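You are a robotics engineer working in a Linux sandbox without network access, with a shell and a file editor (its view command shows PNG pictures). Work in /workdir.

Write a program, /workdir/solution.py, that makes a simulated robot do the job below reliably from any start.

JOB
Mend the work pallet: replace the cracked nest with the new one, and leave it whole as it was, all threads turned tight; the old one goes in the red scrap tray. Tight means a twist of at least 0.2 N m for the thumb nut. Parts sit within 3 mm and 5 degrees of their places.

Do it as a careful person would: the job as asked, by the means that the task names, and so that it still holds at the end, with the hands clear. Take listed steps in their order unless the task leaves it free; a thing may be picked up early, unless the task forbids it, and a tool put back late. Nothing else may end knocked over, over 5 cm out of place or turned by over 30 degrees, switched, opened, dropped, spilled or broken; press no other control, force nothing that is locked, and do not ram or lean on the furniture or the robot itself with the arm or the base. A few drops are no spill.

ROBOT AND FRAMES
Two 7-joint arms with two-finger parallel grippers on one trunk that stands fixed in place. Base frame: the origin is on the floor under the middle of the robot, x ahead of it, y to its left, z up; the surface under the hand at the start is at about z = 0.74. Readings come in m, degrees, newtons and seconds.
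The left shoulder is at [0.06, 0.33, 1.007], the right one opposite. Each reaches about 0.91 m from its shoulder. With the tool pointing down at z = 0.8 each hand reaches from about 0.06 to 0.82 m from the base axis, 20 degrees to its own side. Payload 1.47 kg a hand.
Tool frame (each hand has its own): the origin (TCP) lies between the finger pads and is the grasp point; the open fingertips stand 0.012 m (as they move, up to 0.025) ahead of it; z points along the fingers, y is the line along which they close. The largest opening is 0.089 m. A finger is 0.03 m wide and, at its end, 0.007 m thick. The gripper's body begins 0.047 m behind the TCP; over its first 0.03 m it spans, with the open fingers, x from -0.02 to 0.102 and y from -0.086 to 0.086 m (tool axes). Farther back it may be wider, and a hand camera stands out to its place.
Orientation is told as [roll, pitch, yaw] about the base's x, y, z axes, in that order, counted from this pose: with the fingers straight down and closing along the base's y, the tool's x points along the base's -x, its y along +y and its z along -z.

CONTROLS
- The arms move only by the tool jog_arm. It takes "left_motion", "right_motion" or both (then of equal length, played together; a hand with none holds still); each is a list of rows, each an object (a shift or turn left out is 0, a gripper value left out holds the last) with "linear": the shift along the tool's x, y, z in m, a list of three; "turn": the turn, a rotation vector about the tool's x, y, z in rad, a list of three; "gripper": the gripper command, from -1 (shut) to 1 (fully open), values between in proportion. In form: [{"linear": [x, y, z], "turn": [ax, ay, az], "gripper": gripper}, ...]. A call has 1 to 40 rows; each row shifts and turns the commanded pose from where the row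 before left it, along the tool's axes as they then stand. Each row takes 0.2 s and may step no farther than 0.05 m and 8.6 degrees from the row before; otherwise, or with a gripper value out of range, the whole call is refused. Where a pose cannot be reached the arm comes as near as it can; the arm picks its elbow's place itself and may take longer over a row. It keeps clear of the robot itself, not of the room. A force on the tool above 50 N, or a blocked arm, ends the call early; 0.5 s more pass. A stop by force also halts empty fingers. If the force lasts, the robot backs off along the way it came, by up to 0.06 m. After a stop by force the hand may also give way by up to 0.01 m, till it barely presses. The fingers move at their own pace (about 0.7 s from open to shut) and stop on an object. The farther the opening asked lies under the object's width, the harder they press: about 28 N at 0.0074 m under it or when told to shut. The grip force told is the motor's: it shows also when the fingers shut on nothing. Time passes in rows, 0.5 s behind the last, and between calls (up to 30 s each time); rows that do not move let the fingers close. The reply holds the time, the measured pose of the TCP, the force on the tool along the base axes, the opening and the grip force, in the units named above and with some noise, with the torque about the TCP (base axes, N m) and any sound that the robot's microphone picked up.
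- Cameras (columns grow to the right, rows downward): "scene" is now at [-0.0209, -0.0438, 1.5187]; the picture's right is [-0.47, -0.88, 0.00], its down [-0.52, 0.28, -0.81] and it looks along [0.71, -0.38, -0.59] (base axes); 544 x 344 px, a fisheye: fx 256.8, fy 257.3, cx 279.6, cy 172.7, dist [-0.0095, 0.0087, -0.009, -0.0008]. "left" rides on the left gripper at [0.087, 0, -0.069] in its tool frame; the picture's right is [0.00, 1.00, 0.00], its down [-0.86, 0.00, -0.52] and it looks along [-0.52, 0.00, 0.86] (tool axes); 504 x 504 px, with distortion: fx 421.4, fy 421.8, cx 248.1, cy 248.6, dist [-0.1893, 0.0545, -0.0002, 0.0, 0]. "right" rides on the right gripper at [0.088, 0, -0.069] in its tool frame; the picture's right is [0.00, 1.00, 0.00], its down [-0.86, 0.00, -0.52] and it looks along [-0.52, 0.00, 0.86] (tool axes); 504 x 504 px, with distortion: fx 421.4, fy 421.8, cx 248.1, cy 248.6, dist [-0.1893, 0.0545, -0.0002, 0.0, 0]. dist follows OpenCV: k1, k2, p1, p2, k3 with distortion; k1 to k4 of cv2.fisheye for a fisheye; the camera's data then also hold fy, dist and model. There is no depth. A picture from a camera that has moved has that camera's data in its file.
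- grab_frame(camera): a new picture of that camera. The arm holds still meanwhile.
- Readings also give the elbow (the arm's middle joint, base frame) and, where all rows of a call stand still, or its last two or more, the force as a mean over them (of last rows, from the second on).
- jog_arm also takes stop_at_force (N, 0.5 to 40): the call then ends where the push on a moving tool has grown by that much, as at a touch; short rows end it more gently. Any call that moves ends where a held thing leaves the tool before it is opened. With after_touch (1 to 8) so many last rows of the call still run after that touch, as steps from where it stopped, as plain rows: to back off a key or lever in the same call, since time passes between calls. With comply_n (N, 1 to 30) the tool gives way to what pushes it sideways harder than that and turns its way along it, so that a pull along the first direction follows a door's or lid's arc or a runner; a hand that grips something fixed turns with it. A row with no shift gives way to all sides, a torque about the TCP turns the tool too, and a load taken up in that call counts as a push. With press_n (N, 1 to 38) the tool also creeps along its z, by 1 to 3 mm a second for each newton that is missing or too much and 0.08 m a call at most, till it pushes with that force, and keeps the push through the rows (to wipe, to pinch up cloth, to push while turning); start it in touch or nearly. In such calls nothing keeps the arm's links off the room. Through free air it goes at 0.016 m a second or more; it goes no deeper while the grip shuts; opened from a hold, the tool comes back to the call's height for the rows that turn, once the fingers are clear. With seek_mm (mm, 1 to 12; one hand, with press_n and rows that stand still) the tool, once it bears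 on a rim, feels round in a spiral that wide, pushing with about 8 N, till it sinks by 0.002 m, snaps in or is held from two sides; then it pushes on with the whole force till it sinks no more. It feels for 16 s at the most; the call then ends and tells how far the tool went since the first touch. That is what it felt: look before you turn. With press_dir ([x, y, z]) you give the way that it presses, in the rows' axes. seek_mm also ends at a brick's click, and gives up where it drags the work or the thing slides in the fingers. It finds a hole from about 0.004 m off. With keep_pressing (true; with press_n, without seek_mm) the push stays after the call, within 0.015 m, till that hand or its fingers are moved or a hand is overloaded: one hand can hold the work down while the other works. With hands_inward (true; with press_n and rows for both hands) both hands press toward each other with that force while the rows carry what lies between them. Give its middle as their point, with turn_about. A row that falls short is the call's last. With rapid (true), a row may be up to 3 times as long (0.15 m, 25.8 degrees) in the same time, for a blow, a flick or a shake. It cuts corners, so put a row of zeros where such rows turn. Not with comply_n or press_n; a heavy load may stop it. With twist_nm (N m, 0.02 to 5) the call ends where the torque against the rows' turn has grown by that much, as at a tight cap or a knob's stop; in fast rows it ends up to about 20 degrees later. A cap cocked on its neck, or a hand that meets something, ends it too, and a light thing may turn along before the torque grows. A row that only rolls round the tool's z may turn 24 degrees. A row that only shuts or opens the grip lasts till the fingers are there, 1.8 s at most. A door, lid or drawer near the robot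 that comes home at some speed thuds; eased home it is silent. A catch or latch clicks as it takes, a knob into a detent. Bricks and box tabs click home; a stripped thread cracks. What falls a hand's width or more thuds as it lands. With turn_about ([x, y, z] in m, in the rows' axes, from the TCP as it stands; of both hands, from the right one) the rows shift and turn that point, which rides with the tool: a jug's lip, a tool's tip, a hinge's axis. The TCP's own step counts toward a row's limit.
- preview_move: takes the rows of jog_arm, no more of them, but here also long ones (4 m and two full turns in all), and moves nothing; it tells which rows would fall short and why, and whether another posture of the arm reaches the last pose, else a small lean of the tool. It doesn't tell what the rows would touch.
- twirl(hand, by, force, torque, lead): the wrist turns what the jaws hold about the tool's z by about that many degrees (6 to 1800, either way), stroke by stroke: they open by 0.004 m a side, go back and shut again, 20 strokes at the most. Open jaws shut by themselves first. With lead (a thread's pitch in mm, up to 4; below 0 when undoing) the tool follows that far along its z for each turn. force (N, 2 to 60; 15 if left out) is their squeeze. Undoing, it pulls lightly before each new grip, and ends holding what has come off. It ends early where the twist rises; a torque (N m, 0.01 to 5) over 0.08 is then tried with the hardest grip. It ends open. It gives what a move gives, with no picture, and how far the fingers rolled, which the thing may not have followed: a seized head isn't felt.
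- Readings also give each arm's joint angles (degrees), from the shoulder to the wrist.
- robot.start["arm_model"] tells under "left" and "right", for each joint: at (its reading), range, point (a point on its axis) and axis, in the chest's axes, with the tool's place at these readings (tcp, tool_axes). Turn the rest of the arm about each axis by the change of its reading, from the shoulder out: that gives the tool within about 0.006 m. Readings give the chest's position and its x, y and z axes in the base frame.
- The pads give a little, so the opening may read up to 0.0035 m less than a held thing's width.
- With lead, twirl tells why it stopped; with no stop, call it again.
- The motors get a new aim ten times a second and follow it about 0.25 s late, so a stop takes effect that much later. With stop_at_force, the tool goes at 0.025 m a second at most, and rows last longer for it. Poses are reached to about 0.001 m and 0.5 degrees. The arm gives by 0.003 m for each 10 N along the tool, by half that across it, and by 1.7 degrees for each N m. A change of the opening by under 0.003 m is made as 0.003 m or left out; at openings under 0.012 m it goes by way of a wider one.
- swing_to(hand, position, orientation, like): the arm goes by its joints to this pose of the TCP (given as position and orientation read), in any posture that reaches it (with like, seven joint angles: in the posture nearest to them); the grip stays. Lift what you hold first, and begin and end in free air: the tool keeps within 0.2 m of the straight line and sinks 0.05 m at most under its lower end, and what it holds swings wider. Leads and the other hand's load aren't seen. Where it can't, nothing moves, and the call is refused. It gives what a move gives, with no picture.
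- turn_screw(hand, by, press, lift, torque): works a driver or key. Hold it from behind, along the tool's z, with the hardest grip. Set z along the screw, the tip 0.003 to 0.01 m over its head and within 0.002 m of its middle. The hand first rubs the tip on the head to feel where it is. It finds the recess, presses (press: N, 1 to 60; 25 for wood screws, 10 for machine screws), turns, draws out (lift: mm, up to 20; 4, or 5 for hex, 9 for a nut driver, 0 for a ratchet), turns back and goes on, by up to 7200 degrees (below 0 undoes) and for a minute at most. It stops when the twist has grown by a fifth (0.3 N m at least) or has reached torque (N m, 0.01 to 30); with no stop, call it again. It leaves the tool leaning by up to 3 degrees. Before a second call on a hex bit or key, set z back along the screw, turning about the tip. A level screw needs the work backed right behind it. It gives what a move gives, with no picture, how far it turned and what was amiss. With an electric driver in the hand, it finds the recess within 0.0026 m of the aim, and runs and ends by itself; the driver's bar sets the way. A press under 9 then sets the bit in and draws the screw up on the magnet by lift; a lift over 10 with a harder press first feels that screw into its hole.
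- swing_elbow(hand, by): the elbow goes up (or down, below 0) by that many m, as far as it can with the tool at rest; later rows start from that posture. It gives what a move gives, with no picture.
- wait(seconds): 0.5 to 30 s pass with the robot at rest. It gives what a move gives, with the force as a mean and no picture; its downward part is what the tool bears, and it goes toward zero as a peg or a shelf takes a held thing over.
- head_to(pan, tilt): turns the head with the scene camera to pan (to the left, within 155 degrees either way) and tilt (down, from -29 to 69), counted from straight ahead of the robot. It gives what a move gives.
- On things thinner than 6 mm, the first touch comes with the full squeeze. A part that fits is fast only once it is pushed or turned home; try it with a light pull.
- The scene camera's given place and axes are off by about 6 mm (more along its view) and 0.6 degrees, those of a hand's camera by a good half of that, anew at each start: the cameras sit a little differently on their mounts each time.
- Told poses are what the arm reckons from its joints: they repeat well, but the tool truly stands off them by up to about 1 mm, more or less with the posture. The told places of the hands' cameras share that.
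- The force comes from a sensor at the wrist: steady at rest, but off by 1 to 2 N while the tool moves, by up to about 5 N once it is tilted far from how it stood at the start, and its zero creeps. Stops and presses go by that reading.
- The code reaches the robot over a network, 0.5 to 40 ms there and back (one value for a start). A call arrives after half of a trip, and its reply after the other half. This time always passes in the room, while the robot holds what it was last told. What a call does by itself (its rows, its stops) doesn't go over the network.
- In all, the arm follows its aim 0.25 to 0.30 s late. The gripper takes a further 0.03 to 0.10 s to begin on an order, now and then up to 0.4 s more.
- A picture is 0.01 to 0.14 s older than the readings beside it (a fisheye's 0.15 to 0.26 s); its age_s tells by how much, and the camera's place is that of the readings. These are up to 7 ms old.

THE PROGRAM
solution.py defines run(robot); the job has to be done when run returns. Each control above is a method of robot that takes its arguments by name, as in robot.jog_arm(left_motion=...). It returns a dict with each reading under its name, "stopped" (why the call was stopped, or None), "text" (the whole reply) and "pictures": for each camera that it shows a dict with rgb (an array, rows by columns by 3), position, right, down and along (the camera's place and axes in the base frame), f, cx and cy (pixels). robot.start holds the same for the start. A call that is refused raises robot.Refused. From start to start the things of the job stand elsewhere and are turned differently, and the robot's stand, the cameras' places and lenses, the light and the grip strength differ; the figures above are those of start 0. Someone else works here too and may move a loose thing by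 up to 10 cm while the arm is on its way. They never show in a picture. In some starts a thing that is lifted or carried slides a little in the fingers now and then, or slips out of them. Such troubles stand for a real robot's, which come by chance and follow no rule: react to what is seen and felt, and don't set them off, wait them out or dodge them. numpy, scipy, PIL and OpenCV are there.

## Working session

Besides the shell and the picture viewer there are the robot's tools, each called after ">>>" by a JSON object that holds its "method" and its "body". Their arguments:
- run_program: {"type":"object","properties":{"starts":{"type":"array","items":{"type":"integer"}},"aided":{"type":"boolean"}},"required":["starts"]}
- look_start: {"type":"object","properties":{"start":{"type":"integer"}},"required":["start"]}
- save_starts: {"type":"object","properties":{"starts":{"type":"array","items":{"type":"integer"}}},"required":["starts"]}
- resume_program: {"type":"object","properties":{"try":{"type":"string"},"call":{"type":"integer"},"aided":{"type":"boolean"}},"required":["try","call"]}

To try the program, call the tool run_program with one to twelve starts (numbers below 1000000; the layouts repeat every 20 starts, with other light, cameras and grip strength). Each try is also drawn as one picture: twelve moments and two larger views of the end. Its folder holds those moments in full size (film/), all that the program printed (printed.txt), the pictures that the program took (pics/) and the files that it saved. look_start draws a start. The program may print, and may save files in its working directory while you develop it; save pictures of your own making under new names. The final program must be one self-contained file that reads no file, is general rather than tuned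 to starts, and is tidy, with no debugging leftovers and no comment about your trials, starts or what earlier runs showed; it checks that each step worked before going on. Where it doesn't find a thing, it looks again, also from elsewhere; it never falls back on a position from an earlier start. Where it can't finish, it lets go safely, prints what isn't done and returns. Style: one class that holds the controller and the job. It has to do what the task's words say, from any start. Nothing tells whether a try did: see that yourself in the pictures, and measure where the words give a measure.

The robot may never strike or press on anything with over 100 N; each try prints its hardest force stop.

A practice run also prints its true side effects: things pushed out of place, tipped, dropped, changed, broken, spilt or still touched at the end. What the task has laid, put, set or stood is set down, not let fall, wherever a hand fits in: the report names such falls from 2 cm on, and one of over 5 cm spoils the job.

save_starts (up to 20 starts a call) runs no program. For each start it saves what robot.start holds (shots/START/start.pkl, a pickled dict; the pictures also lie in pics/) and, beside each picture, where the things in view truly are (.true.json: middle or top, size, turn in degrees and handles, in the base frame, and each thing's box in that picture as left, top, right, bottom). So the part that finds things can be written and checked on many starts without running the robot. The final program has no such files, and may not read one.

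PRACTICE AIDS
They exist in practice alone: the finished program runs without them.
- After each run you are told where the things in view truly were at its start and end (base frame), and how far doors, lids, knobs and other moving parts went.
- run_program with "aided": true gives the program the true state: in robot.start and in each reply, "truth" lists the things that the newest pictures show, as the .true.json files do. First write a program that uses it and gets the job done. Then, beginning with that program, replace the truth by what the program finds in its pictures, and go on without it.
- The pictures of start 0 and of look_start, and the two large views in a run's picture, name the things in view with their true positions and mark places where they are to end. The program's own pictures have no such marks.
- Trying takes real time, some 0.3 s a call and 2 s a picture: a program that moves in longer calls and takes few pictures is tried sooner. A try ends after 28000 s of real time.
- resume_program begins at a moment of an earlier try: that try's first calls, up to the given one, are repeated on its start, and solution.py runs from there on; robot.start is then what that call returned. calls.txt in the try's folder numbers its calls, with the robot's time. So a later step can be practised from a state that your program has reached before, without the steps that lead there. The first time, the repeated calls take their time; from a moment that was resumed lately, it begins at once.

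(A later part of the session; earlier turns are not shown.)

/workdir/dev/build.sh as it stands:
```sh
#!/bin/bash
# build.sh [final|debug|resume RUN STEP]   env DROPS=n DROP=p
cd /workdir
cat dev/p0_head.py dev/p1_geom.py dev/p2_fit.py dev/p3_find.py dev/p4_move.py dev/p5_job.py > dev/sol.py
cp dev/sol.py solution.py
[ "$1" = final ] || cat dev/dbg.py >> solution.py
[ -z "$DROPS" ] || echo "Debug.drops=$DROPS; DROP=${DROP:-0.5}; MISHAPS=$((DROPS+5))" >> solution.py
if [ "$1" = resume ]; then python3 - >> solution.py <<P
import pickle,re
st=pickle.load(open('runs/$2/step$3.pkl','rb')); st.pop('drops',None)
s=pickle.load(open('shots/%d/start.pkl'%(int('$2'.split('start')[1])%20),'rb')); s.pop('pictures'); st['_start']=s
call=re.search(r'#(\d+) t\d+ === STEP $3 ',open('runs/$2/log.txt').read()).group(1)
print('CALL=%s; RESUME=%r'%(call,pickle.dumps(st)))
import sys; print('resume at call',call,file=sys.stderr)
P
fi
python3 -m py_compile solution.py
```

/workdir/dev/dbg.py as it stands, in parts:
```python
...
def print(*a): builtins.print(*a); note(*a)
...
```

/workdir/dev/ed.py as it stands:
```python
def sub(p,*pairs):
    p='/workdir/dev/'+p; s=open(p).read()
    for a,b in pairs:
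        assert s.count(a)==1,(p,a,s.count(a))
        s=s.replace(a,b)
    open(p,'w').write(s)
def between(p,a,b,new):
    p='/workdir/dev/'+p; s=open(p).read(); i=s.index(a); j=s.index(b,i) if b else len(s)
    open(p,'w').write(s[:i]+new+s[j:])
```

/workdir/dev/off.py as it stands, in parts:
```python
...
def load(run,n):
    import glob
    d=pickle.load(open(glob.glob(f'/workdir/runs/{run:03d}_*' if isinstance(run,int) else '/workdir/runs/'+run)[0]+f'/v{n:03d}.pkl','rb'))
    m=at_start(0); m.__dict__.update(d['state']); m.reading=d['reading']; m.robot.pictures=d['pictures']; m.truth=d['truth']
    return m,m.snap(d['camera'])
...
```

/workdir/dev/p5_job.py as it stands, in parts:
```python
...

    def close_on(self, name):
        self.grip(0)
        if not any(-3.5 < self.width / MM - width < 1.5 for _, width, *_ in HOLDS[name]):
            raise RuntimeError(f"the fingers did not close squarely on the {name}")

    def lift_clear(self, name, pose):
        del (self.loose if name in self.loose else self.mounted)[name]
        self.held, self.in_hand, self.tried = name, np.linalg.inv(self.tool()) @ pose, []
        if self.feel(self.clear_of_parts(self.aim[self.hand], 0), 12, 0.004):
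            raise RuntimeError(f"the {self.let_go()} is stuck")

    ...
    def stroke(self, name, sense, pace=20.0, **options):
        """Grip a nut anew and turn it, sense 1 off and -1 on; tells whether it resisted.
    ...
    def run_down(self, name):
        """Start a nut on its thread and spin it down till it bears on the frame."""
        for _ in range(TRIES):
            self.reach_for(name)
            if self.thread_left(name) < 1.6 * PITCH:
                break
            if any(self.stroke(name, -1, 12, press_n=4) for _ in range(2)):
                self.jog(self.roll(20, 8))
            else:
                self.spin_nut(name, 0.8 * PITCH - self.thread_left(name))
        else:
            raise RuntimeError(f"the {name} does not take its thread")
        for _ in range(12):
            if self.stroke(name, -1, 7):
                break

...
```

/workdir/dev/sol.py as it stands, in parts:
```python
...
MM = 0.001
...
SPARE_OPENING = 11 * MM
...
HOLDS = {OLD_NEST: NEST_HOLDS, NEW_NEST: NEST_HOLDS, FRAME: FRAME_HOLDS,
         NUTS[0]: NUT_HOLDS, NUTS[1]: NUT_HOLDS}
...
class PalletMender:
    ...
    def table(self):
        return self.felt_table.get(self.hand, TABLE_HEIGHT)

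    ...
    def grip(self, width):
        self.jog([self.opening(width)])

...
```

>>> {"method": "run_program", "body": {"starts": [212,213,214,215,216,217,218,219,220,221,222,223]}}

```text
start 212: the program ran to its end; ended at 790 s after 437 calls; force stops 0; side effects: none; picture: runs/032_start212/film.png
truly, at the start (base frame, m): number four pallet middle [0.463, 0.13, 0.763], turned -76.0 degrees; new nest middle [0.44, -0.02, 0.755], turned -58.0 degrees; clamp frame middle [0.463, 0.13, 0.77], turned -76.0 degrees; thumb nut middle [0.45, 0.183, 0.787], turned -76.0 degrees; thumb nut middle [0.475, 0.078, 0.787], turned -76.0 degrees; cracked nest middle [0.463, 0.13, 0.775], turned -76.0 degrees; red scrap tray top [0.499, -0.173, 0.744], turned 85.0 degrees; red scrap tray middle [0.499, -0.173, 0.755], turned 85.0 degrees; pallet leaflet middle [0.771, -0.018, 0.873], turned -97.0 degrees
truly, at the end (base frame, m): number four pallet middle [0.463, 0.129, 0.763], turned -81.0 degrees; new nest middle [0.463, 0.129, 0.775], turned -81.0 degrees; clamp frame middle [0.463, 0.129, 0.77], turned -81.0 degrees; thumb nut middle [0.455, 0.183, 0.787], turned -58.0 degrees; thumb nut middle [0.472, 0.076, 0.787], turned -27.0 degrees; cracked nest middle [0.5, -0.174, 0.759], turned -76.0 degrees; red scrap tray top [0.499, -0.173, 0.744], turned 85.0 degrees
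The first thumb nut is tight at 0.31 N m.
The second thumb nut is tight at 0.32 N m.
The pallet is mended.

start 213: the program ran to its end; ended at 853 s after 481 calls; force stops 0; side effects: none; picture: runs/032_start213/film.png
truly, at the start (base frame, m): number four pallet middle [0.414, 0.028, 0.763], turned -102.0 degrees; new nest middle [0.434, 0.225, 0.755], turned 109.0 degrees; clamp frame middle [0.414, 0.028, 0.77], turned -102.0 degrees; thumb nut middle [0.425, 0.08, 0.787], turned -102.0 degrees; thumb nut middle [0.402, -0.025, 0.787], turned -102.0 degrees; cracked nest middle [0.414, 0.028, 0.775], turned -102.0 degrees; red scrap tray top [0.51, -0.18, 0.744], turned -90.0 degrees; red scrap tray middle [0.51, -0.18, 0.755], turned -90.0 degrees; pallet leaflet middle [0.721, 0.114, 0.873], turned -101.0 degrees
truly, at the end (base frame, m): number four pallet middle [0.41, 0.016, 0.763], turned -99.0 degrees; new nest middle [0.41, 0.016, 0.775], turned 82.0 degrees; clamp frame middle [0.41, 0.016, 0.77], turned -99.0 degrees; thumb nut middle [0.418, 0.069, 0.787], turned 177.0 degrees; thumb nut middle [0.402, -0.038, 0.787], turned -70.0 degrees; cracked nest middle [0.509, -0.18, 0.759], turned -72.0 degrees; red scrap tray top [0.51, -0.18, 0.744], turned -90.0 degrees
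The first thumb nut is tight at 0.31 N m.
The second thumb nut is tight at 0.32 N m.
The pallet is mended.

start 214: the program ran to its end; ended at 800 s after 480 calls; force stops 1, the hardest at 50 N; side effects: none; picture: runs/032_start214/film.png
truly, at the start (base frame, m): number four pallet middle [0.358, -0.014, 0.763], turned -68.0 degrees; new nest middle [0.403, 0.157, 0.755], turned 101.0 degrees; clamp frame middle [0.358, -0.014, 0.77], turned -68.0 degrees; thumb nut middle [0.337, 0.036, 0.787], turned -68.0 degrees; thumb nut middle [0.378, -0.064, 0.787], turned -68.0 degrees; cracked nest middle [0.358, -0.014, 0.775], turned -68.0 degrees; red scrap tray top [0.46, -0.28, 0.744], turned -90.0 degrees; red scrap tray middle [0.46, -0.28, 0.755], turned -90.0 degrees; pallet leaflet middle [0.711, -0.057, 0.873], turned -82.0 degrees
truly, at the end (base frame, m): number four pallet middle [0.359, -0.013, 0.763], turned -65.0 degrees; new nest middle [0.359, -0.014, 0.775], turned 115.0 degrees; clamp frame middle [0.36, -0.013, 0.77], turned -65.0 degrees; thumb nut middle [0.336, 0.036, 0.787], turned -149.0 degrees; thumb nut middle [0.382, -0.062, 0.787], turned 78.0 degrees; cracked nest middle [0.461, -0.279, 0.759], turned -67.0 degrees; red scrap tray top [0.46, -0.28, 0.744], turned -90.0 degrees; red scrap tray middle [0.46, -0.28, 0.755], turned -90.0 degrees
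Mishap: the fingers did not close squarely on the clamp frame.
The first thumb nut is tight at 0.29 N m.
The second thumb nut is tight at 0.31 N m.
The pallet is mended.

start 215: the program ran to its end; ended at 858 s after 492 calls; force stops 0; side effects: none; picture: runs/032_start215/film.png
truly, at the start (base frame, m): number four pallet middle [0.433, -0.006, 0.763], turned -133.0 degrees; new nest middle [0.349, 0.223, 0.755], turned -100.0 degrees; clamp frame middle [0.433, -0.006, 0.77], turned -133.0 degrees; thumb nut middle [0.469, 0.034, 0.787], turned -133.0 degrees; thumb nut middle [0.396, -0.046, 0.787], turned -133.0 degrees; cracked nest middle [0.433, -0.006, 0.775], turned -133.0 degrees; red scrap tray top [0.46, -0.23, 0.744], turned -90.0 degrees; pallet leaflet middle [0.703, 0.127, 0.873], turned -76.0 degrees; red scrap tray middle [0.46, -0.23, 0.755], turned -90.0 degrees
truly, at the end (base frame, m): number four pallet middle [0.438, -0.011, 0.763], turned -131.0 degrees; new nest middle [0.438, -0.011, 0.775], turned -131.0 degrees; clamp frame middle [0.438, -0.012, 0.77], turned -131.0 degrees; thumb nut middle [0.474, 0.029, 0.787], turned 114.0 degrees; thumb nut middle [0.403, -0.052, 0.787], turned 128.0 degrees; cracked nest middle [0.462, -0.231, 0.759], turned -72.0 degrees; red scrap tray top [0.46, -0.23, 0.744], turned -90.0 degrees
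The first thumb nut is tight at 0.28 N m.
Mishap: the second thumb nut slipped out of the fingers.
The second thumb nut is tight at 0.33 N m.
The pallet is mended.

start 216: the program ran to its end; ended at 732 s after 425 calls; force stops 0; side effects: none; picture: runs/032_start216/film.png
truly, at the start (base frame, m): number four pallet middle [0.335, 0.12, 0.763], turned -104.0 degrees; new nest middle [0.459, 0.072, 0.755], turned -176.0 degrees; clamp frame middle [0.335, 0.12, 0.77], turned -104.0 degrees; thumb nut middle [0.349, 0.172, 0.787], turned -104.0 degrees; thumb nut middle [0.322, 0.067, 0.787], turned -104.0 degrees; cracked nest middle [0.335, 0.12, 0.775], turned -104.0 degrees; red scrap tray top [0.46, -0.13, 0.744], turned -90.0 degrees; red scrap tray middle [0.46, -0.13, 0.755], turned -90.0 degrees; pallet leaflet middle [0.698, 0.062, 0.873], turned -94.0 degrees
truly, at the end (base frame, m): number four pallet middle [0.329, 0.117, 0.763], turned -99.0 degrees; new nest middle [0.328, 0.117, 0.775], turned -99.0 degrees; clamp frame middle [0.328, 0.117, 0.77], turned -99.0 degrees; thumb nut middle [0.338, 0.17, 0.787], turned -78.0 degrees; thumb nut middle [0.32, 0.064, 0.787], turned 42.0 degrees; cracked nest middle [0.461, -0.13, 0.759], turned -133.0 degrees; red scrap tray top [0.46, -0.13, 0.744], turned -90.0 degrees; module tray middle [0.515, -0.735, 0.746], turned -90.0 degrees
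The first thumb nut is tight at 0.30 N m.
The second thumb nut is tight at 0.33 N m.
The pallet is mended.

start 217: the program ran to its end; ended at 785 s after 449 calls; force stops 0; side effects: none; picture: runs/032_start217/film.png
truly, at the start (base frame, m): number four pallet middle [0.392, -0.003, 0.763], turned -84.0 degrees; new nest middle [0.457, 0.15, 0.755], turned 62.0 degrees; clamp frame middle [0.392, -0.003, 0.77], turned -84.0 degrees; thumb nut middle [0.386, 0.05, 0.787], turned -84.0 degrees; thumb nut middle [0.397, -0.057, 0.787], turned -84.0 degrees; cracked nest middle [0.392, -0.003, 0.775], turned -84.0 degrees; red scrap tray top [0.46, -0.23, 0.744], turned -90.0 degrees; red scrap tray middle [0.46, -0.23, 0.755], turned -90.0 degrees; pallet leaflet middle [0.694, 0.047, 0.873], turned -85.0 degrees
truly, at the end (base frame, m): number four pallet middle [0.397, -0.003, 0.763], turned -88.0 degrees; new nest middle [0.398, -0.004, 0.775], turned 92.0 degrees; clamp frame middle [0.398, -0.004, 0.77], turned -88.0 degrees; thumb nut middle [0.396, 0.051, 0.787], turned 60.0 degrees; thumb nut middle [0.399, -0.057, 0.787], turned 161.0 degrees; cracked nest middle [0.463, -0.23, 0.759], turned -83.0 degrees; red scrap tray top [0.46, -0.23, 0.744], turned -90.0 degrees
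The first thumb nut is tight at 0.29 N m.
The second thumb nut is tight at 0.30 N m.
The pallet is mended.

start 218: the program ran to its end; ended at 766 s after 425 calls; force stops 0; side effects: none; picture: runs/032_start218/film.png
truly, at the start (base frame, m): number four pallet middle [0.429, 0.196, 0.763], turned -109.0 degrees; new nest middle [0.553, 0.351, 0.755], turned 86.0 degrees; clamp frame middle [0.429, 0.196, 0.77], turned -109.0 degrees; thumb nut middle [0.447, 0.247, 0.787], turned -109.0 degrees; thumb nut middle [0.411, 0.145, 0.787], turned -109.0 degrees; cracked nest middle [0.429, 0.196, 0.775], turned -109.0 degrees; red scrap tray top [0.525, -0.006, 0.744], turned -86.0 degrees; red scrap tray middle [0.525, -0.006, 0.755], turned -86.0 degrees; pallet leaflet middle [0.77, 0.09, 0.873], turned -78.0 degrees
truly, at the end (base frame, m): number four pallet middle [0.435, 0.202, 0.763], turned -109.0 degrees; new nest middle [0.435, 0.203, 0.775], turned 72.0 degrees; clamp frame middle [0.436, 0.203, 0.77], turned -108.0 degrees; thumb nut middle [0.453, 0.253, 0.787], turned 138.0 degrees; thumb nut middle [0.418, 0.151, 0.787], turned 158.0 degrees; cracked nest middle [0.526, -0.006, 0.759], turned -108.0 degrees; red scrap tray top [0.525, -0.006, 0.744], turned -86.0 degrees
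The first thumb nut is tight at 0.30 N m.
The second thumb nut is tight at 0.33 N m.
The pallet is mended.

start 219: the program ran to its end; ended at 771 s after 421 calls; force stops 0; side effects: none; picture: runs/032_start219/film.png
truly, at the start (base frame, m): number four pallet middle [0.34, 0.043, 0.763], turned -127.0 degrees; new nest middle [0.482, 0.188, 0.755], turned -108.0 degrees; clamp frame middle [0.34, 0.043, 0.77], turned -127.0 degrees; thumb nut middle [0.373, 0.086, 0.787], turned -127.0 degrees; thumb nut middle [0.308, 0.0, 0.787], turned -127.0 degrees; cracked nest middle [0.34, 0.043, 0.775], turned -127.0 degrees; red scrap tray top [0.46, -0.18, 0.744], turned -90.0 degrees; red scrap tray middle [0.46, -0.18, 0.755], turned -90.0 degrees; pallet leaflet middle [0.645, 0.093, 0.873], turned -92.0 degrees
truly, at the end (base frame, m): number four pallet middle [0.344, 0.045, 0.763], turned -132.0 degrees; new nest middle [0.344, 0.045, 0.775], turned -132.0 degrees; clamp frame middle [0.345, 0.045, 0.77], turned -132.0 degrees; thumb nut middle [0.38, 0.085, 0.787], turned -83.0 degrees; thumb nut middle [0.308, 0.005, 0.787], turned -141.0 degrees; cracked nest middle [0.461, -0.179, 0.759], turned -127.0 degrees; red scrap tray top [0.46, -0.18, 0.744], turned -90.0 degrees
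The first thumb nut is tight at 0.33 N m.
The second thumb nut is tight at 0.31 N m.
The pallet is mended.

start 220: the program ran to its end; ended at 804 s after 445 calls; force stops 0; side effects: none; picture: runs/032_start220/film.png
truly, at the start (base frame, m): number four pallet middle [0.484, -0.024, 0.763], turned -112.0 degrees; new nest middle [0.665, 0.176, 0.755], turned -10.0 degrees; clamp frame middle [0.484, -0.024, 0.77], turned -112.0 degrees; thumb nut middle [0.504, 0.026, 0.787], turned -112.0 degrees; thumb nut middle [0.464, -0.074, 0.787], turned -112.0 degrees; cracked nest middle [0.484, -0.024, 0.775], turned -112.0 degrees; red scrap tray top [0.51, -0.28, 0.744], turned -90.0 degrees; red scrap tray middle [0.51, -0.28, 0.755], turned -90.0 degrees; pallet leaflet middle [0.758, -0.145, 0.873], turned -100.0 degrees
truly, at the end (base frame, m): number four pallet middle [0.482, -0.022, 0.763], turned -117.0 degrees; new nest middle [0.482, -0.022, 0.775], turned -117.0 degrees; clamp frame middle [0.482, -0.022, 0.77], turned -116.0 degrees; thumb nut middle [0.507, 0.026, 0.787], turned -92.0 degrees; thumb nut middle [0.458, -0.07, 0.787], turned 19.0 degrees; cracked nest middle [0.511, -0.279, 0.759], turned -81.0 degrees; red scrap tray top [0.51, -0.28, 0.744], turned -90.0 degrees
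The first thumb nut is tight at 0.29 N m.
The second thumb nut is tight at 0.32 N m.
The pallet is mended.

start 221: the program ran to its end; ended at 783 s after 441 calls; force stops 0; side effects: none; picture: runs/032_start221/film.png
truly, at the start (base frame, m): number four pallet middle [0.407, -0.056, 0.763], turned -101.0 degrees; new nest middle [0.334, 0.229, 0.755], turned 27.0 degrees; clamp frame middle [0.407, -0.056, 0.77], turned -101.0 degrees; thumb nut middle [0.417, -0.003, 0.787], turned -101.0 degrees; thumb nut middle [0.397, -0.109, 0.787], turned -101.0 degrees; cracked nest middle [0.407, -0.056, 0.775], turned -101.0 degrees; red scrap tray top [0.51, -0.23, 0.744], turned -90.0 degrees; red scrap tray middle [0.51, -0.23, 0.755], turned -90.0 degrees; pallet leaflet middle [0.656, 0.091, 0.873], turned -110.0 degrees
truly, at the end (base frame, m): number four pallet middle [0.427, -0.058, 0.763], turned -96.0 degrees; new nest middle [0.427, -0.058, 0.775], turned 84.0 degrees; clamp frame middle [0.427, -0.059, 0.77], turned -96.0 degrees; thumb nut middle [0.433, -0.004, 0.787], turned -75.0 degrees; thumb nut middle [0.421, -0.111, 0.787], turned -71.0 degrees; cracked nest middle [0.513, -0.229, 0.759], turned -41.0 degrees; red scrap tray top [0.51, -0.23, 0.744], turned -90.0 degrees
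The first thumb nut is tight at 0.31 N m.
The second thumb nut is tight at 0.33 N m.
The pallet is mended.

start 222: the program ran to its end; ended at 826 s after 473 calls; force stops 0; side effects: none; picture: runs/032_start222/film.png
truly, at the start (base frame, m): number four pallet middle [0.455, 0.112, 0.763], turned -99.0 degrees; new nest middle [0.317, 0.356, 0.755], turned -54.0 degrees; clamp frame middle [0.455, 0.112, 0.77], turned -99.0 degrees; thumb nut middle [0.463, 0.166, 0.787], turned -99.0 degrees; thumb nut middle [0.446, 0.059, 0.787], turned -99.0 degrees; cracked nest middle [0.455, 0.112, 0.775], turned -99.0 degrees; red scrap tray top [0.46, -0.18, 0.744], turned -90.0 degrees; red scrap tray middle [0.46, -0.18, 0.755], turned -90.0 degrees; pallet leaflet middle [0.685, -0.058, 0.873], turned -80.0 degrees
truly, at the end (base frame, m): number four pallet middle [0.49, 0.106, 0.763], turned -125.0 degrees; new nest middle [0.49, 0.106, 0.775], turned -125.0 degrees; clamp frame middle [0.49, 0.106, 0.77], turned -125.0 degrees; thumb nut middle [0.521, 0.15, 0.787], turned -93.0 degrees; thumb nut middle [0.459, 0.062, 0.787], turned -141.0 degrees; cracked nest middle [0.461, -0.179, 0.759], turned -70.0 degrees; red scrap tray top [0.46, -0.18, 0.744], turned -90.0 degrees
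The first thumb nut is tight at 0.29 N m.
The second thumb nut is tight at 0.32 N m.
The pallet is mended.

start 223: the program ran to its end; ended at 804 s after 455 calls; force stops 0; side effects: none; picture: runs/032_start223/film.png
truly, at the start (base frame, m): number four pallet middle [0.526, -0.07, 0.763], turned -74.0 degrees; new nest middle [0.377, -0.06, 0.755], turned -54.0 degrees; clamp frame middle [0.526, -0.07, 0.77], turned -74.0 degrees; thumb nut middle [0.511, -0.019, 0.787], turned -74.0 degrees; thumb nut middle [0.541, -0.122, 0.787], turned -74.0 degrees; cracked nest middle [0.526, -0.07, 0.775], turned -74.0 degrees; red scrap tray top [0.51, -0.28, 0.744], turned -90.0 degrees; red scrap tray middle [0.51, -0.28, 0.755], turned -90.0 degrees; pallet leaflet middle [0.77, -0.058, 0.873], turned -108.0 degrees
truly, at the end (base frame, m): number four pallet middle [0.533, -0.079, 0.763], turned -74.0 degrees; new nest middle [0.533, -0.079, 0.775], turned -74.0 degrees; clamp frame middle [0.532, -0.079, 0.77], turned -74.0 degrees; thumb nut middle [0.518, -0.027, 0.787], turned -63.0 degrees; thumb nut middle [0.547, -0.131, 0.787], turned 57.0 degrees; cracked nest middle [0.511, -0.28, 0.759], turned -74.0 degrees; red scrap tray top [0.51, -0.28, 0.744], turned -90.0 degrees
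The first thumb nut is tight at 0.31 N m.
The second thumb nut is tight at 0.31 N m.
The pallet is mended.
```

```bash
cd /workdir; cp solution.py dev/final_032.py; dev/build.sh debug; grep -n "stop" runs/032_start214/calls.txt | head -5
```

```text
(no output)
```

>>> {"method": "run_program", "body": {"starts": [214,222,221], "aided": true}}

```text
start 214: the program ran to its end; ended at 750 s after 441 calls; force stops 0; side effects: none; picture: runs/033_start214/film.png
truly, at the start (base frame, m): number four pallet middle [0.358, -0.014, 0.763], turned -68.0 degrees; new nest middle [0.403, 0.157, 0.755], turned 101.0 degrees; clamp frame middle [0.358, -0.014, 0.77], turned -68.0 degrees; thumb nut middle [0.337, 0.036, 0.787], turned -68.0 degrees; thumb nut middle [0.378, -0.064, 0.787], turned -68.0 degrees; cracked nest middle [0.358, -0.014, 0.775], turned -68.0 degrees; red scrap tray top [0.46, -0.28, 0.744], turned -90.0 degrees; red scrap tray middle [0.46, -0.28, 0.755], turned -90.0 degrees; pallet leaflet middle [0.711, -0.057, 0.873], turned -82.0 degrees
truly, at the end (base frame, m): number four pallet middle [0.367, -0.011, 0.763], turned -70.0 degrees; new nest middle [0.367, -0.011, 0.775], turned 110.0 degrees; clamp frame middle [0.367, -0.01, 0.77], turned -70.0 degrees; thumb nut middle [0.349, 0.04, 0.787], turned -169.0 degrees; thumb nut middle [0.385, -0.062, 0.787], turned -162.0 degrees; cracked nest middle [0.46, -0.279, 0.759], turned -67.0 degrees; red scrap tray top [0.46, -0.28, 0.744], turned -90.0 degrees; red scrap tray middle [0.46, -0.28, 0.755], turned -90.0 degrees
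The first thumb nut is tight at 0.31 N m.
The second thumb nut is tight at 0.29 N m.
The pallet is mended.

start 222: the program ran to its end; ended at 845 s after 476 calls; force stops 0; side effects: none; picture: runs/033_start222/film.png
truly, at the start (base frame, m): number four pallet middle [0.455, 0.112, 0.763], turned -99.0 degrees; new nest middle [0.317, 0.356, 0.755], turned -54.0 degrees; clamp frame middle [0.455, 0.112, 0.77], turned -99.0 degrees; thumb nut middle [0.463, 0.166, 0.787], turned -99.0 degrees; thumb nut middle [0.446, 0.059, 0.787], turned -99.0 degrees; cracked nest middle [0.455, 0.112, 0.775], turned -99.0 degrees; red scrap tray top [0.46, -0.18, 0.744], turned -90.0 degrees; red scrap tray middle [0.46, -0.18, 0.755], turned -90.0 degrees; pallet leaflet middle [0.685, -0.058, 0.873], turned -80.0 degrees
truly, at the end (base frame, m): number four pallet middle [0.462, 0.113, 0.763], turned -101.0 degrees; new nest middle [0.462, 0.113, 0.775], turned -101.0 degrees; clamp frame middle [0.463, 0.112, 0.77], turned -101.0 degrees; thumb nut middle [0.473, 0.166, 0.787], turned -84.0 degrees; thumb nut middle [0.451, 0.06, 0.787], turned 5.0 degrees; cracked nest middle [0.463, -0.179, 0.759], turned -68.0 degrees; red scrap tray top [0.46, -0.18, 0.744], turned -90.0 degrees
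The first thumb nut is tight at 0.32 N m.
Mishap: the fingers did not close squarely on the second thumb nut.
The second thumb nut is tight at 0.32 N m.
The pallet is mended.

start 221: the program ran to its end; ended at 881 s after 497 calls; force stops 0; side effects: none; picture: runs/033_start221/film.png
truly, at the start (base frame, m): number four pallet middle [0.407, -0.056, 0.763], turned -101.0 degrees; new nest middle [0.334, 0.229, 0.755], turned 27.0 degrees; clamp frame middle [0.407, -0.056, 0.77], turned -101.0 degrees; thumb nut middle [0.417, -0.003, 0.787], turned -101.0 degrees; thumb nut middle [0.397, -0.109, 0.787], turned -101.0 degrees; cracked nest middle [0.407, -0.056, 0.775], turned -101.0 degrees; red scrap tray top [0.51, -0.23, 0.744], turned -90.0 degrees; red scrap tray middle [0.51, -0.23, 0.755], turned -90.0 degrees; pallet leaflet middle [0.656, 0.091, 0.873], turned -110.0 degrees
truly, at the end (base frame, m): number four pallet middle [0.422, -0.05, 0.763], turned -104.0 degrees; new nest middle [0.422, -0.051, 0.775], turned 76.0 degrees; clamp frame middle [0.423, -0.05, 0.77], turned -104.0 degrees; thumb nut middle [0.435, 0.002, 0.787], turned 36.0 degrees; thumb nut middle [0.409, -0.103, 0.787], turned -49.0 degrees; cracked nest middle [0.513, -0.231, 0.759], turned -40.0 degrees; red scrap tray top [0.51, -0.23, 0.744], turned -90.0 degrees
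Mishap: the fingers met something on the way to the clamp frame.
The first thumb nut is tight at 0.31 N m.
The second thumb nut is tight at 0.32 N m.
The pallet is mended.
```

```bash
cd /workdir; grep -B5 -A4 "Mishap" runs/033_start214/log.txt | cut -c1-220; for s in 222 221; do grep "MOVED\|STEP [789]\|twist \|resisted\|  jog " runs/033_start$s/log.txt | cut -c1-200; done
```

```text
#31 t44   jog 6 [6] False [0.4466, 0.06, 0.8185] 94.2 F [-2.7, 1.5, 6.2] Mz -0.03 w 0.0274
  #62 MOVED number four pallet [0. 2. 0.] 6 ['twist_nm']
#103 t190   jog 6 [6] False [0.4639, 0.1664, 0.8192] 95.0 F [-2.2, 1.6, 4.4] Mz -0.02 w 0.0274
  #240 MOVED number four pallet [ 2. -1.  1.] 11 ['press_n']
#240 t430   jog 11 [5] False [0.4577, 0.1125, 0.798] 81.2 F [0.4, 0.6, 3.5] Mz -0.02 w 0.0319
#259 t454 === STEP 7 screw_on ('first thumb nut',) cpu 8.1
#273 t471   jog 11 [5] False [0.4506, 0.0592, 0.8187] 80.4 F [-1.1, 0.7, 3.0] Mz -0.04 w 0.0277
#283 t483   jog 10 [0.11, 4] False [0.4518, 0.0591, 0.8206] 0.3 F [-0.9, 0.4, 3.2] Mz 0.03 w 0.0281
#286 t490   jog 10 [0.11, 4] False [0.4514, 0.0593, 0.8198] 0.4 F [2.7, 0.6, 2.9] Mz -0.01 w 0.0281
  #319 MOVED number four pallet [2. 0. 0.] 10 []
#324 t601   resisted -1 (7,) -0.12 0.0
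  #347 MOVED number four pallet [ 2.  1. -1.] 1 ['press_n', 'keep_pressing']
#348 t624 twist 0.32 [-2, -5, 3, 4, 8, 8, 12, 12, 19, 19, 19, 23, 29, 30, 31] sunk 2.1 grip 28.2
#350 t627 === STEP 8 screw_on ('second thumb nut',) cpu 9.4
#376 t665 === STEP 9 screw_on ('second thumb nut',) cpu 12.7
  #390 MOVED number four pallet [ 0. -2.  0.] 11 ['press_n']
#390 t686   jog 11 [5] False [0.4705, 0.1658, 0.8193] 79.6 F [-1.8, 1.4, 4.9] Mz -0.05 w 0.0274
#400 t698   jog 10 [0.11, 4] False [0.47, 0.1653, 0.8204] 13.2 F [0.1, 0.4, 2.4] Mz 0.01 w 0.0277
#403 t706   jog 10 [0.11, 4] False [0.4707, 0.165, 0.8195] 13.1 F [-1.4, 0.9, 5.2] Mz 0.01 w 0.0277
#443 t811   resisted -1 (7,) -0.16 0.0
  #464 MOVED number four pallet [ 1.  1. -2.] 1 ['press_n', 'keep_pressing']
#467 t834 twist 0.317 [-4, 8, 8, 4, 4, 6, 13, 16, 20, 23, 14, 26, 27, 30, 32] sunk 1.8 grip 28.0
#31 t44   jog 6 [6] False [0.3981, -0.1091, 0.8174] 94.3 F [-0.6, 1.0, 4.5] Mz -0.04 w 0.0269
#103 t191   jog 6 [6] False [0.4178, -0.0022, 0.8183] 95.2 F [-2.0, 2.7, 6.4] Mz -0.02 w 0.0269
  #106 MOVED number four pallet [2. 1. 1.] 6 ['twist_nm']
  #205 MOVED number four pallet [ 2. -1.  0.] 1 []
#268 t476 === STEP 7 put_on ('clamp frame',) cpu 15.2
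#283 t497 === STEP 8 screw_on ('first thumb nut',) cpu 15.8
#296 t515   jog 11 [5] False [0.4044, -0.1063, 0.8239] -100.1 F [-0.8, -1.1, 5.8] Mz -0.01 w 0.0281
#297 t518   jog 11 [5] False [0.4041, -0.1064, 0.8239] -99.9 F [0.1, -0.6, 3.8] Mz 0.0 w 0.0281
  #302 MOVED number four pallet [0. 2. 0.] 11 ['press_n']
#302 t524   jog 11 [5] False [0.4028, -0.1078, 0.8181] -100.2 F [-0.5, -1.0, 0.0] Mz -0.07 w 0.0276
  #312 MOVED number four pallet [2. 1. 1.] 10 ['twist_nm', 'press_n']
#312 t537   jog 10 [0.11, 4] False [0.4037, -0.1073, 0.8198] -122.4 F [-2.2, -1.9, 3.1] Mz 0.01 w 0.0271
#315 t544   jog 10 [0.11, 4] False [0.4052, -0.1057, 0.8192] -121.8 F [0.5, -0.2, 3.0] Mz 0.02 w 0.0271
  #318 MOVED number four pallet [ 0. -2.  0.] 6 ['twist_nm']
  #349 MOVED number four pallet [1. 2. 0.] 18 ['twist_nm']
#355 t653   resisted -1 (7,) -0.09 0.0
  #370 MOVED number four pallet [ 3.  1. -1.] 1 ['press_n', 'keep_pressing']
  #374 MOVED number four pallet [ 2.  0. -1.] 1 ['press_n', 'keep_pressing']
#376 t674 twist 0.313 [3, 12, 12, 12, 15, 21, 24, 24, 26, 31, 30, 30] sunk 0.4 grip 27.9
#378 t678 === STEP 9 screw_on ('second thumb nut',) cpu 17.4
#391 t695   jog 11 [5] False [0.4318, 0.0024, 0.8237] -101.8 F [0.3, -0.8, 3.3] Mz -0.01 w 0.0269
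#392 t698   jog 11 [5] False [0.4314, 0.0025, 0.8237] -101.6 F [-0.9, -0.6, 3.8] Mz -0.01 w 0.0269
#397 t704   jog 11 [5] False [0.4317, 0.0022, 0.8239] -101.6 F [0.4, -1.0, 2.9] Mz -0.01 w 0.0269
#398 t707   jog 11 [5] False [0.4316, 0.0019, 0.8238] -101.8 F [0.6, -1.0, 3.3] Mz -0.01 w 0.0269
#404 t714   jog 11 [5] False [0.4314, 0.0036, 0.8236] -101.5 F [0.5, -0.5, 3.4] Mz 0.0 w 0.0269
#405 t717   jog 11 [5] False [0.4312, 0.0033, 0.8236] -101.5 F [0.5, -0.8, 3.4] Mz -0.01 w 0.0269
#413 t726   jog 11 [5] False [0.4307, 0.0, 0.8178] -101.8 F [-0.5, -2.2, -0.5] Mz -0.02 w 0.0269
  #423 MOVED number four pallet [ 1.  3. -2.] 10 ['twist_nm', 'press_n']
#423 t738   jog 10 [0.11, 4] False [0.4317, 0.0025, 0.8205] -113.4 F [-0.5, -2.4, 2.9] Mz 0.03 w 0.0281
  #425 MOVED number four pallet [ 0. -2.  0.] 10 []
#426 t745   jog 10 [0.11, 4] False [0.433, 0.003, 0.82] -113.4 F [0.7, -1.0, 5.4] Mz 0.03 w 0.0281
#466 t845   resisted -1 (7,) -0.04 0.0
  #475 MOVED number four pallet [ 2.  0. -1.] 2 ['press_n', 'keep_pressing']
#488 t868 twist 0.317 [-5, 11, 11, 9, 1, 7, 14, 15, 21, 16, 29, 32, 31] sunk 2.0 grip 27.6
```

```bash
cd /workdir; grep -n "swing_to" runs/032_start214/calls.txt; python3 - <<'E'
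import json,glob,numpy as np
for r in ('032_start214',):
    for f in sorted(glob.glob(f'runs/{r}/pics/*left.json')):
        j=json.load(open(f)); n=int(f.split('/')[-1][:3])
        if 190<n<330: print(n,np.round(j['position'],3).tolist(),end='; ')
E
ls runs/032_start222/pics/*left.png | sed 's/.*\///; s/_left.png//' | tr '\n' ' '
```

```text
2:2 4.7 s swing_to
4:4 9.1 s swing_to
9:9 15.5 s swing_to
179:179 325.8 s swing_to
181:181 329.4 s swing_to
241:241 404.8 s swing_to
243:243 408.6 s swing_to
480:480 800.3 s swing_to
195 [0.266, 0.049, 0.882]; 198 [0.396, -0.094, 0.89]; 202 [0.395, -0.094, 0.86]; 206 [0.333, -0.303, 0.847]; 212 [0.333, -0.304, 0.871]; 000 014 016 018 021 023 032 101 109 112 119 122 182 190 193 199 202 207 210 216 264 268 272 275 281 285 289 292 297 300 305 308 314 317 357 371 374 390 393 411 414 429 432 436 439 447 450 489 501 519 521 523 
```

```bash
cd /workdir; sed -n 170,182p runs/032_start214/calls.txt; python3 -c "
from PIL import Image
fs=['runs/032_start214/pics/%d_left.png'%n for n in (198,202,206,212)]+['runs/032_start222/pics/%03d_left.png'%n for n in (32,199,289,317,371,390,501,521)]
im=Image.new('RGB',(330*4,330*3))
for i,f in enumerate(fs): im.paste(Image.open(f).resize((330,330)),((i%4)*330,(i//4)*330))
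im.save('/tmp/a.png')"; ls runs/032_start214/pics/*right.png | sed 's/.*\///; s/_right.png//' | tr '\n' ' ';  sed -n 230,243p runs/032_start214/calls.txt
```

```text
170 311.4 s jog_arm
171 311.4 s grab_frame
172 312.4 s jog_arm
173 313.4 s jog_arm
174 314.8 s jog_arm
175 315.8 s jog_arm
176 316.7 s jog_arm
177 316.7 s grab_frame
178 321.9 s jog_arm
179 325.8 s swing_to
180 326.7 s jog_arm
181 329.4 s swing_to
182 330.5 s jog_arm
000 219 221 223 225 227 234 237 241 244 245 253 254 257 261 264 271 274 285 287 289 291 293 295 297 300 303 307 310 317 320 324 327 333 336 379 388 416 419 423 426 433 436 475 487 506 509 525 527 529 230 391.5 s jog_arm
231 392.4 s jog_arm
232 392.5 s grab_frame
233 393.6 s jog_arm
234 395.5 s jog_arm
235 395.5 s grab_frame
236 396.5 s jog_arm
237 397.7 s jog_arm
238 398.6 s jog_arm
239 399.8 s jog_arm
240 402.6 s jog_arm
241 404.8 s swing_to
242 405.9 s jog_arm
243 408.6 s swing_to
```

View /tmp/a.png

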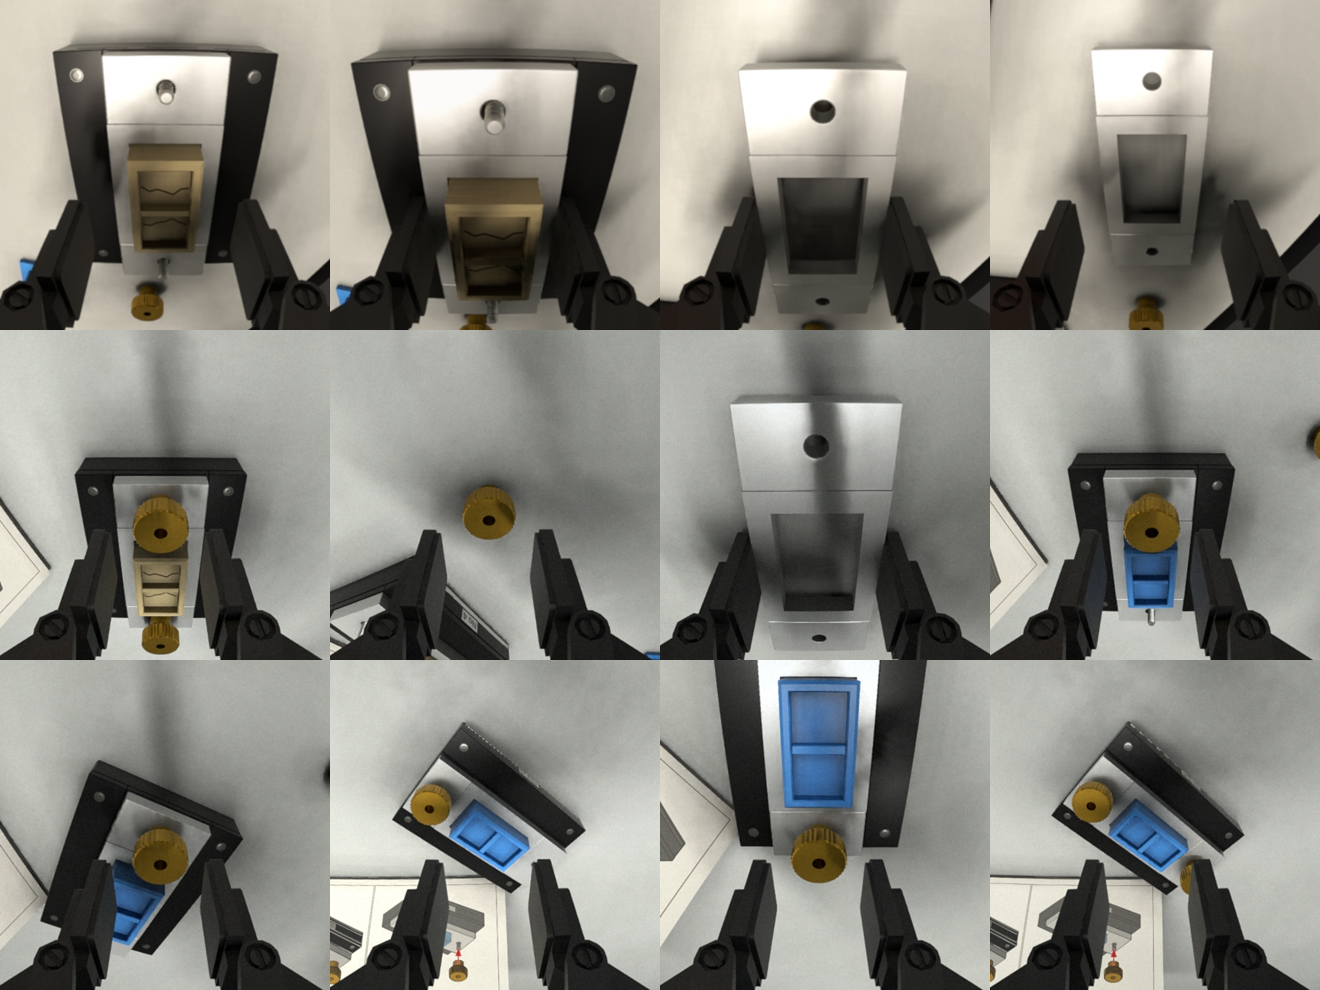

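```bash
cd /workdir; python3 -c "
from PIL import Image
import json
fs=['runs/032_start214/pics/%d_right.png'%n for n in (271,274,287,289)]
im=Image.new('RGB',(330*4,330))
for i,f in enumerate(fs): im.paste(Image.open(f).resize((330,330)),((i%4)*330,(i//4)*330)); print(json.load(open(f[:-3]+'json'))['position'])
im.save('/tmp/a.png')"; grep -h "resisted -1 (7,)" runs/0[23]*/log.txt | awk '{print $6}' | sort -n | uniq -c | tr '\n' ';'; echo; grep -h "MOVED number.* 18 \['twist_nm'\]" runs/0[23]*/log.txt | sed 's/.*pallet//' | python3 -c "
import sys,re
print(sorted(round(float(re.search(r'\[(.*?)\]',l).group(1).split()[2])) for l in sys.stdin))"; grep -h "jog 10 \[0.11, 4\]" runs/0[23]*/log.txt | awk '{print $7}' | sort | uniq -c
```

```text
[0.3272, 0.0656, 0.8994]
[0.2686, -0.1455, 0.8886]
[0.169, -0.2342, 0.9781]
[0.2265, -0.1163, 0.9784]
      2 -0.16;      4 -0.14;      3 -0.13;      6 -0.12;      6 -0.11;      9 -0.1;     12 -0.09;     21 -0.08;     22 -0.07;     11 -0.06;     10 -0.05;      7 -0.04;      7 -0.03;      1 -0.02;      1 -0.01;      1 0.0;      1 0.02;      1 0.03;      1 0.04;      2 0.05;      3 0.06;      1 0.07;
[-2, -2, -2, -2, -2, -2, -2, -1, -1, -1, -1, -1, -1, -1, -1, -1, -1, -1, 0, 0, 0, 0, 0, 0, 0, 0, 0, 0, 0, 0, 0, 0, 0, 0, 1, 1, 1, 1, 1, 1]
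    265 False
```

View /tmp/a.png

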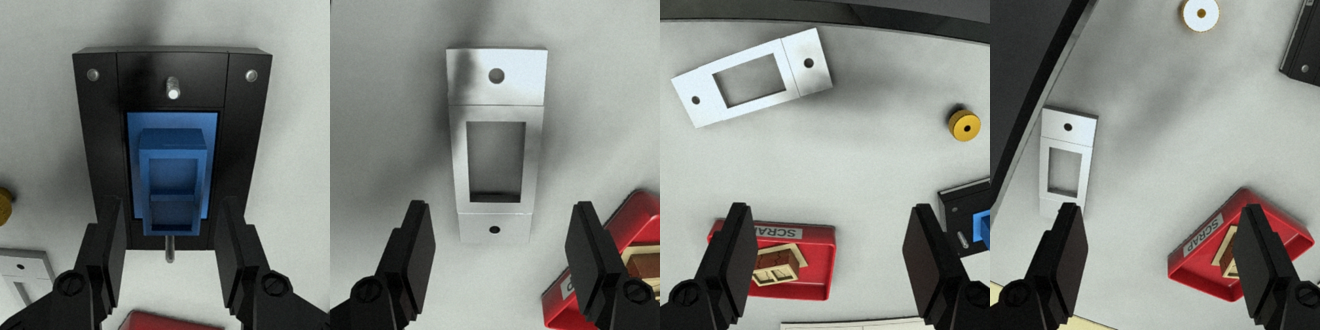

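```bash
cd /workdir; cat > /tmp/e8.py <<'E'
import sys; sys.path.insert(0,'dev')
from ed import *
between('p5_job.py',"    def close_on(self, name):","    def lift_clear(",'''    def close_on(self, name):
        """Shut the fingers, at first only a little: on nothing, their tips would run into the table."""
        width = min((hold[1] * MM for hold in HOLDS[name]),
                    key=lambda width: abs(width + SPARE_OPENING - self.width))
        self.grip(width - 8 * MM)
        if not -3.5 * MM < self.width - width < 1.5 * MM:
            raise RuntimeError(f"the fingers did not close squarely on the {name}")
        self.grip(0)

''')
sub('p5_job.py',("if self.stroke(name, -1, 7):","if self.stroke(name, -1, 7, press_n=4):"))
E
python3 /tmp/e8.py; DROPS=2 DROP=0.15 dev/build.sh debug
```

```text
(no output)
```

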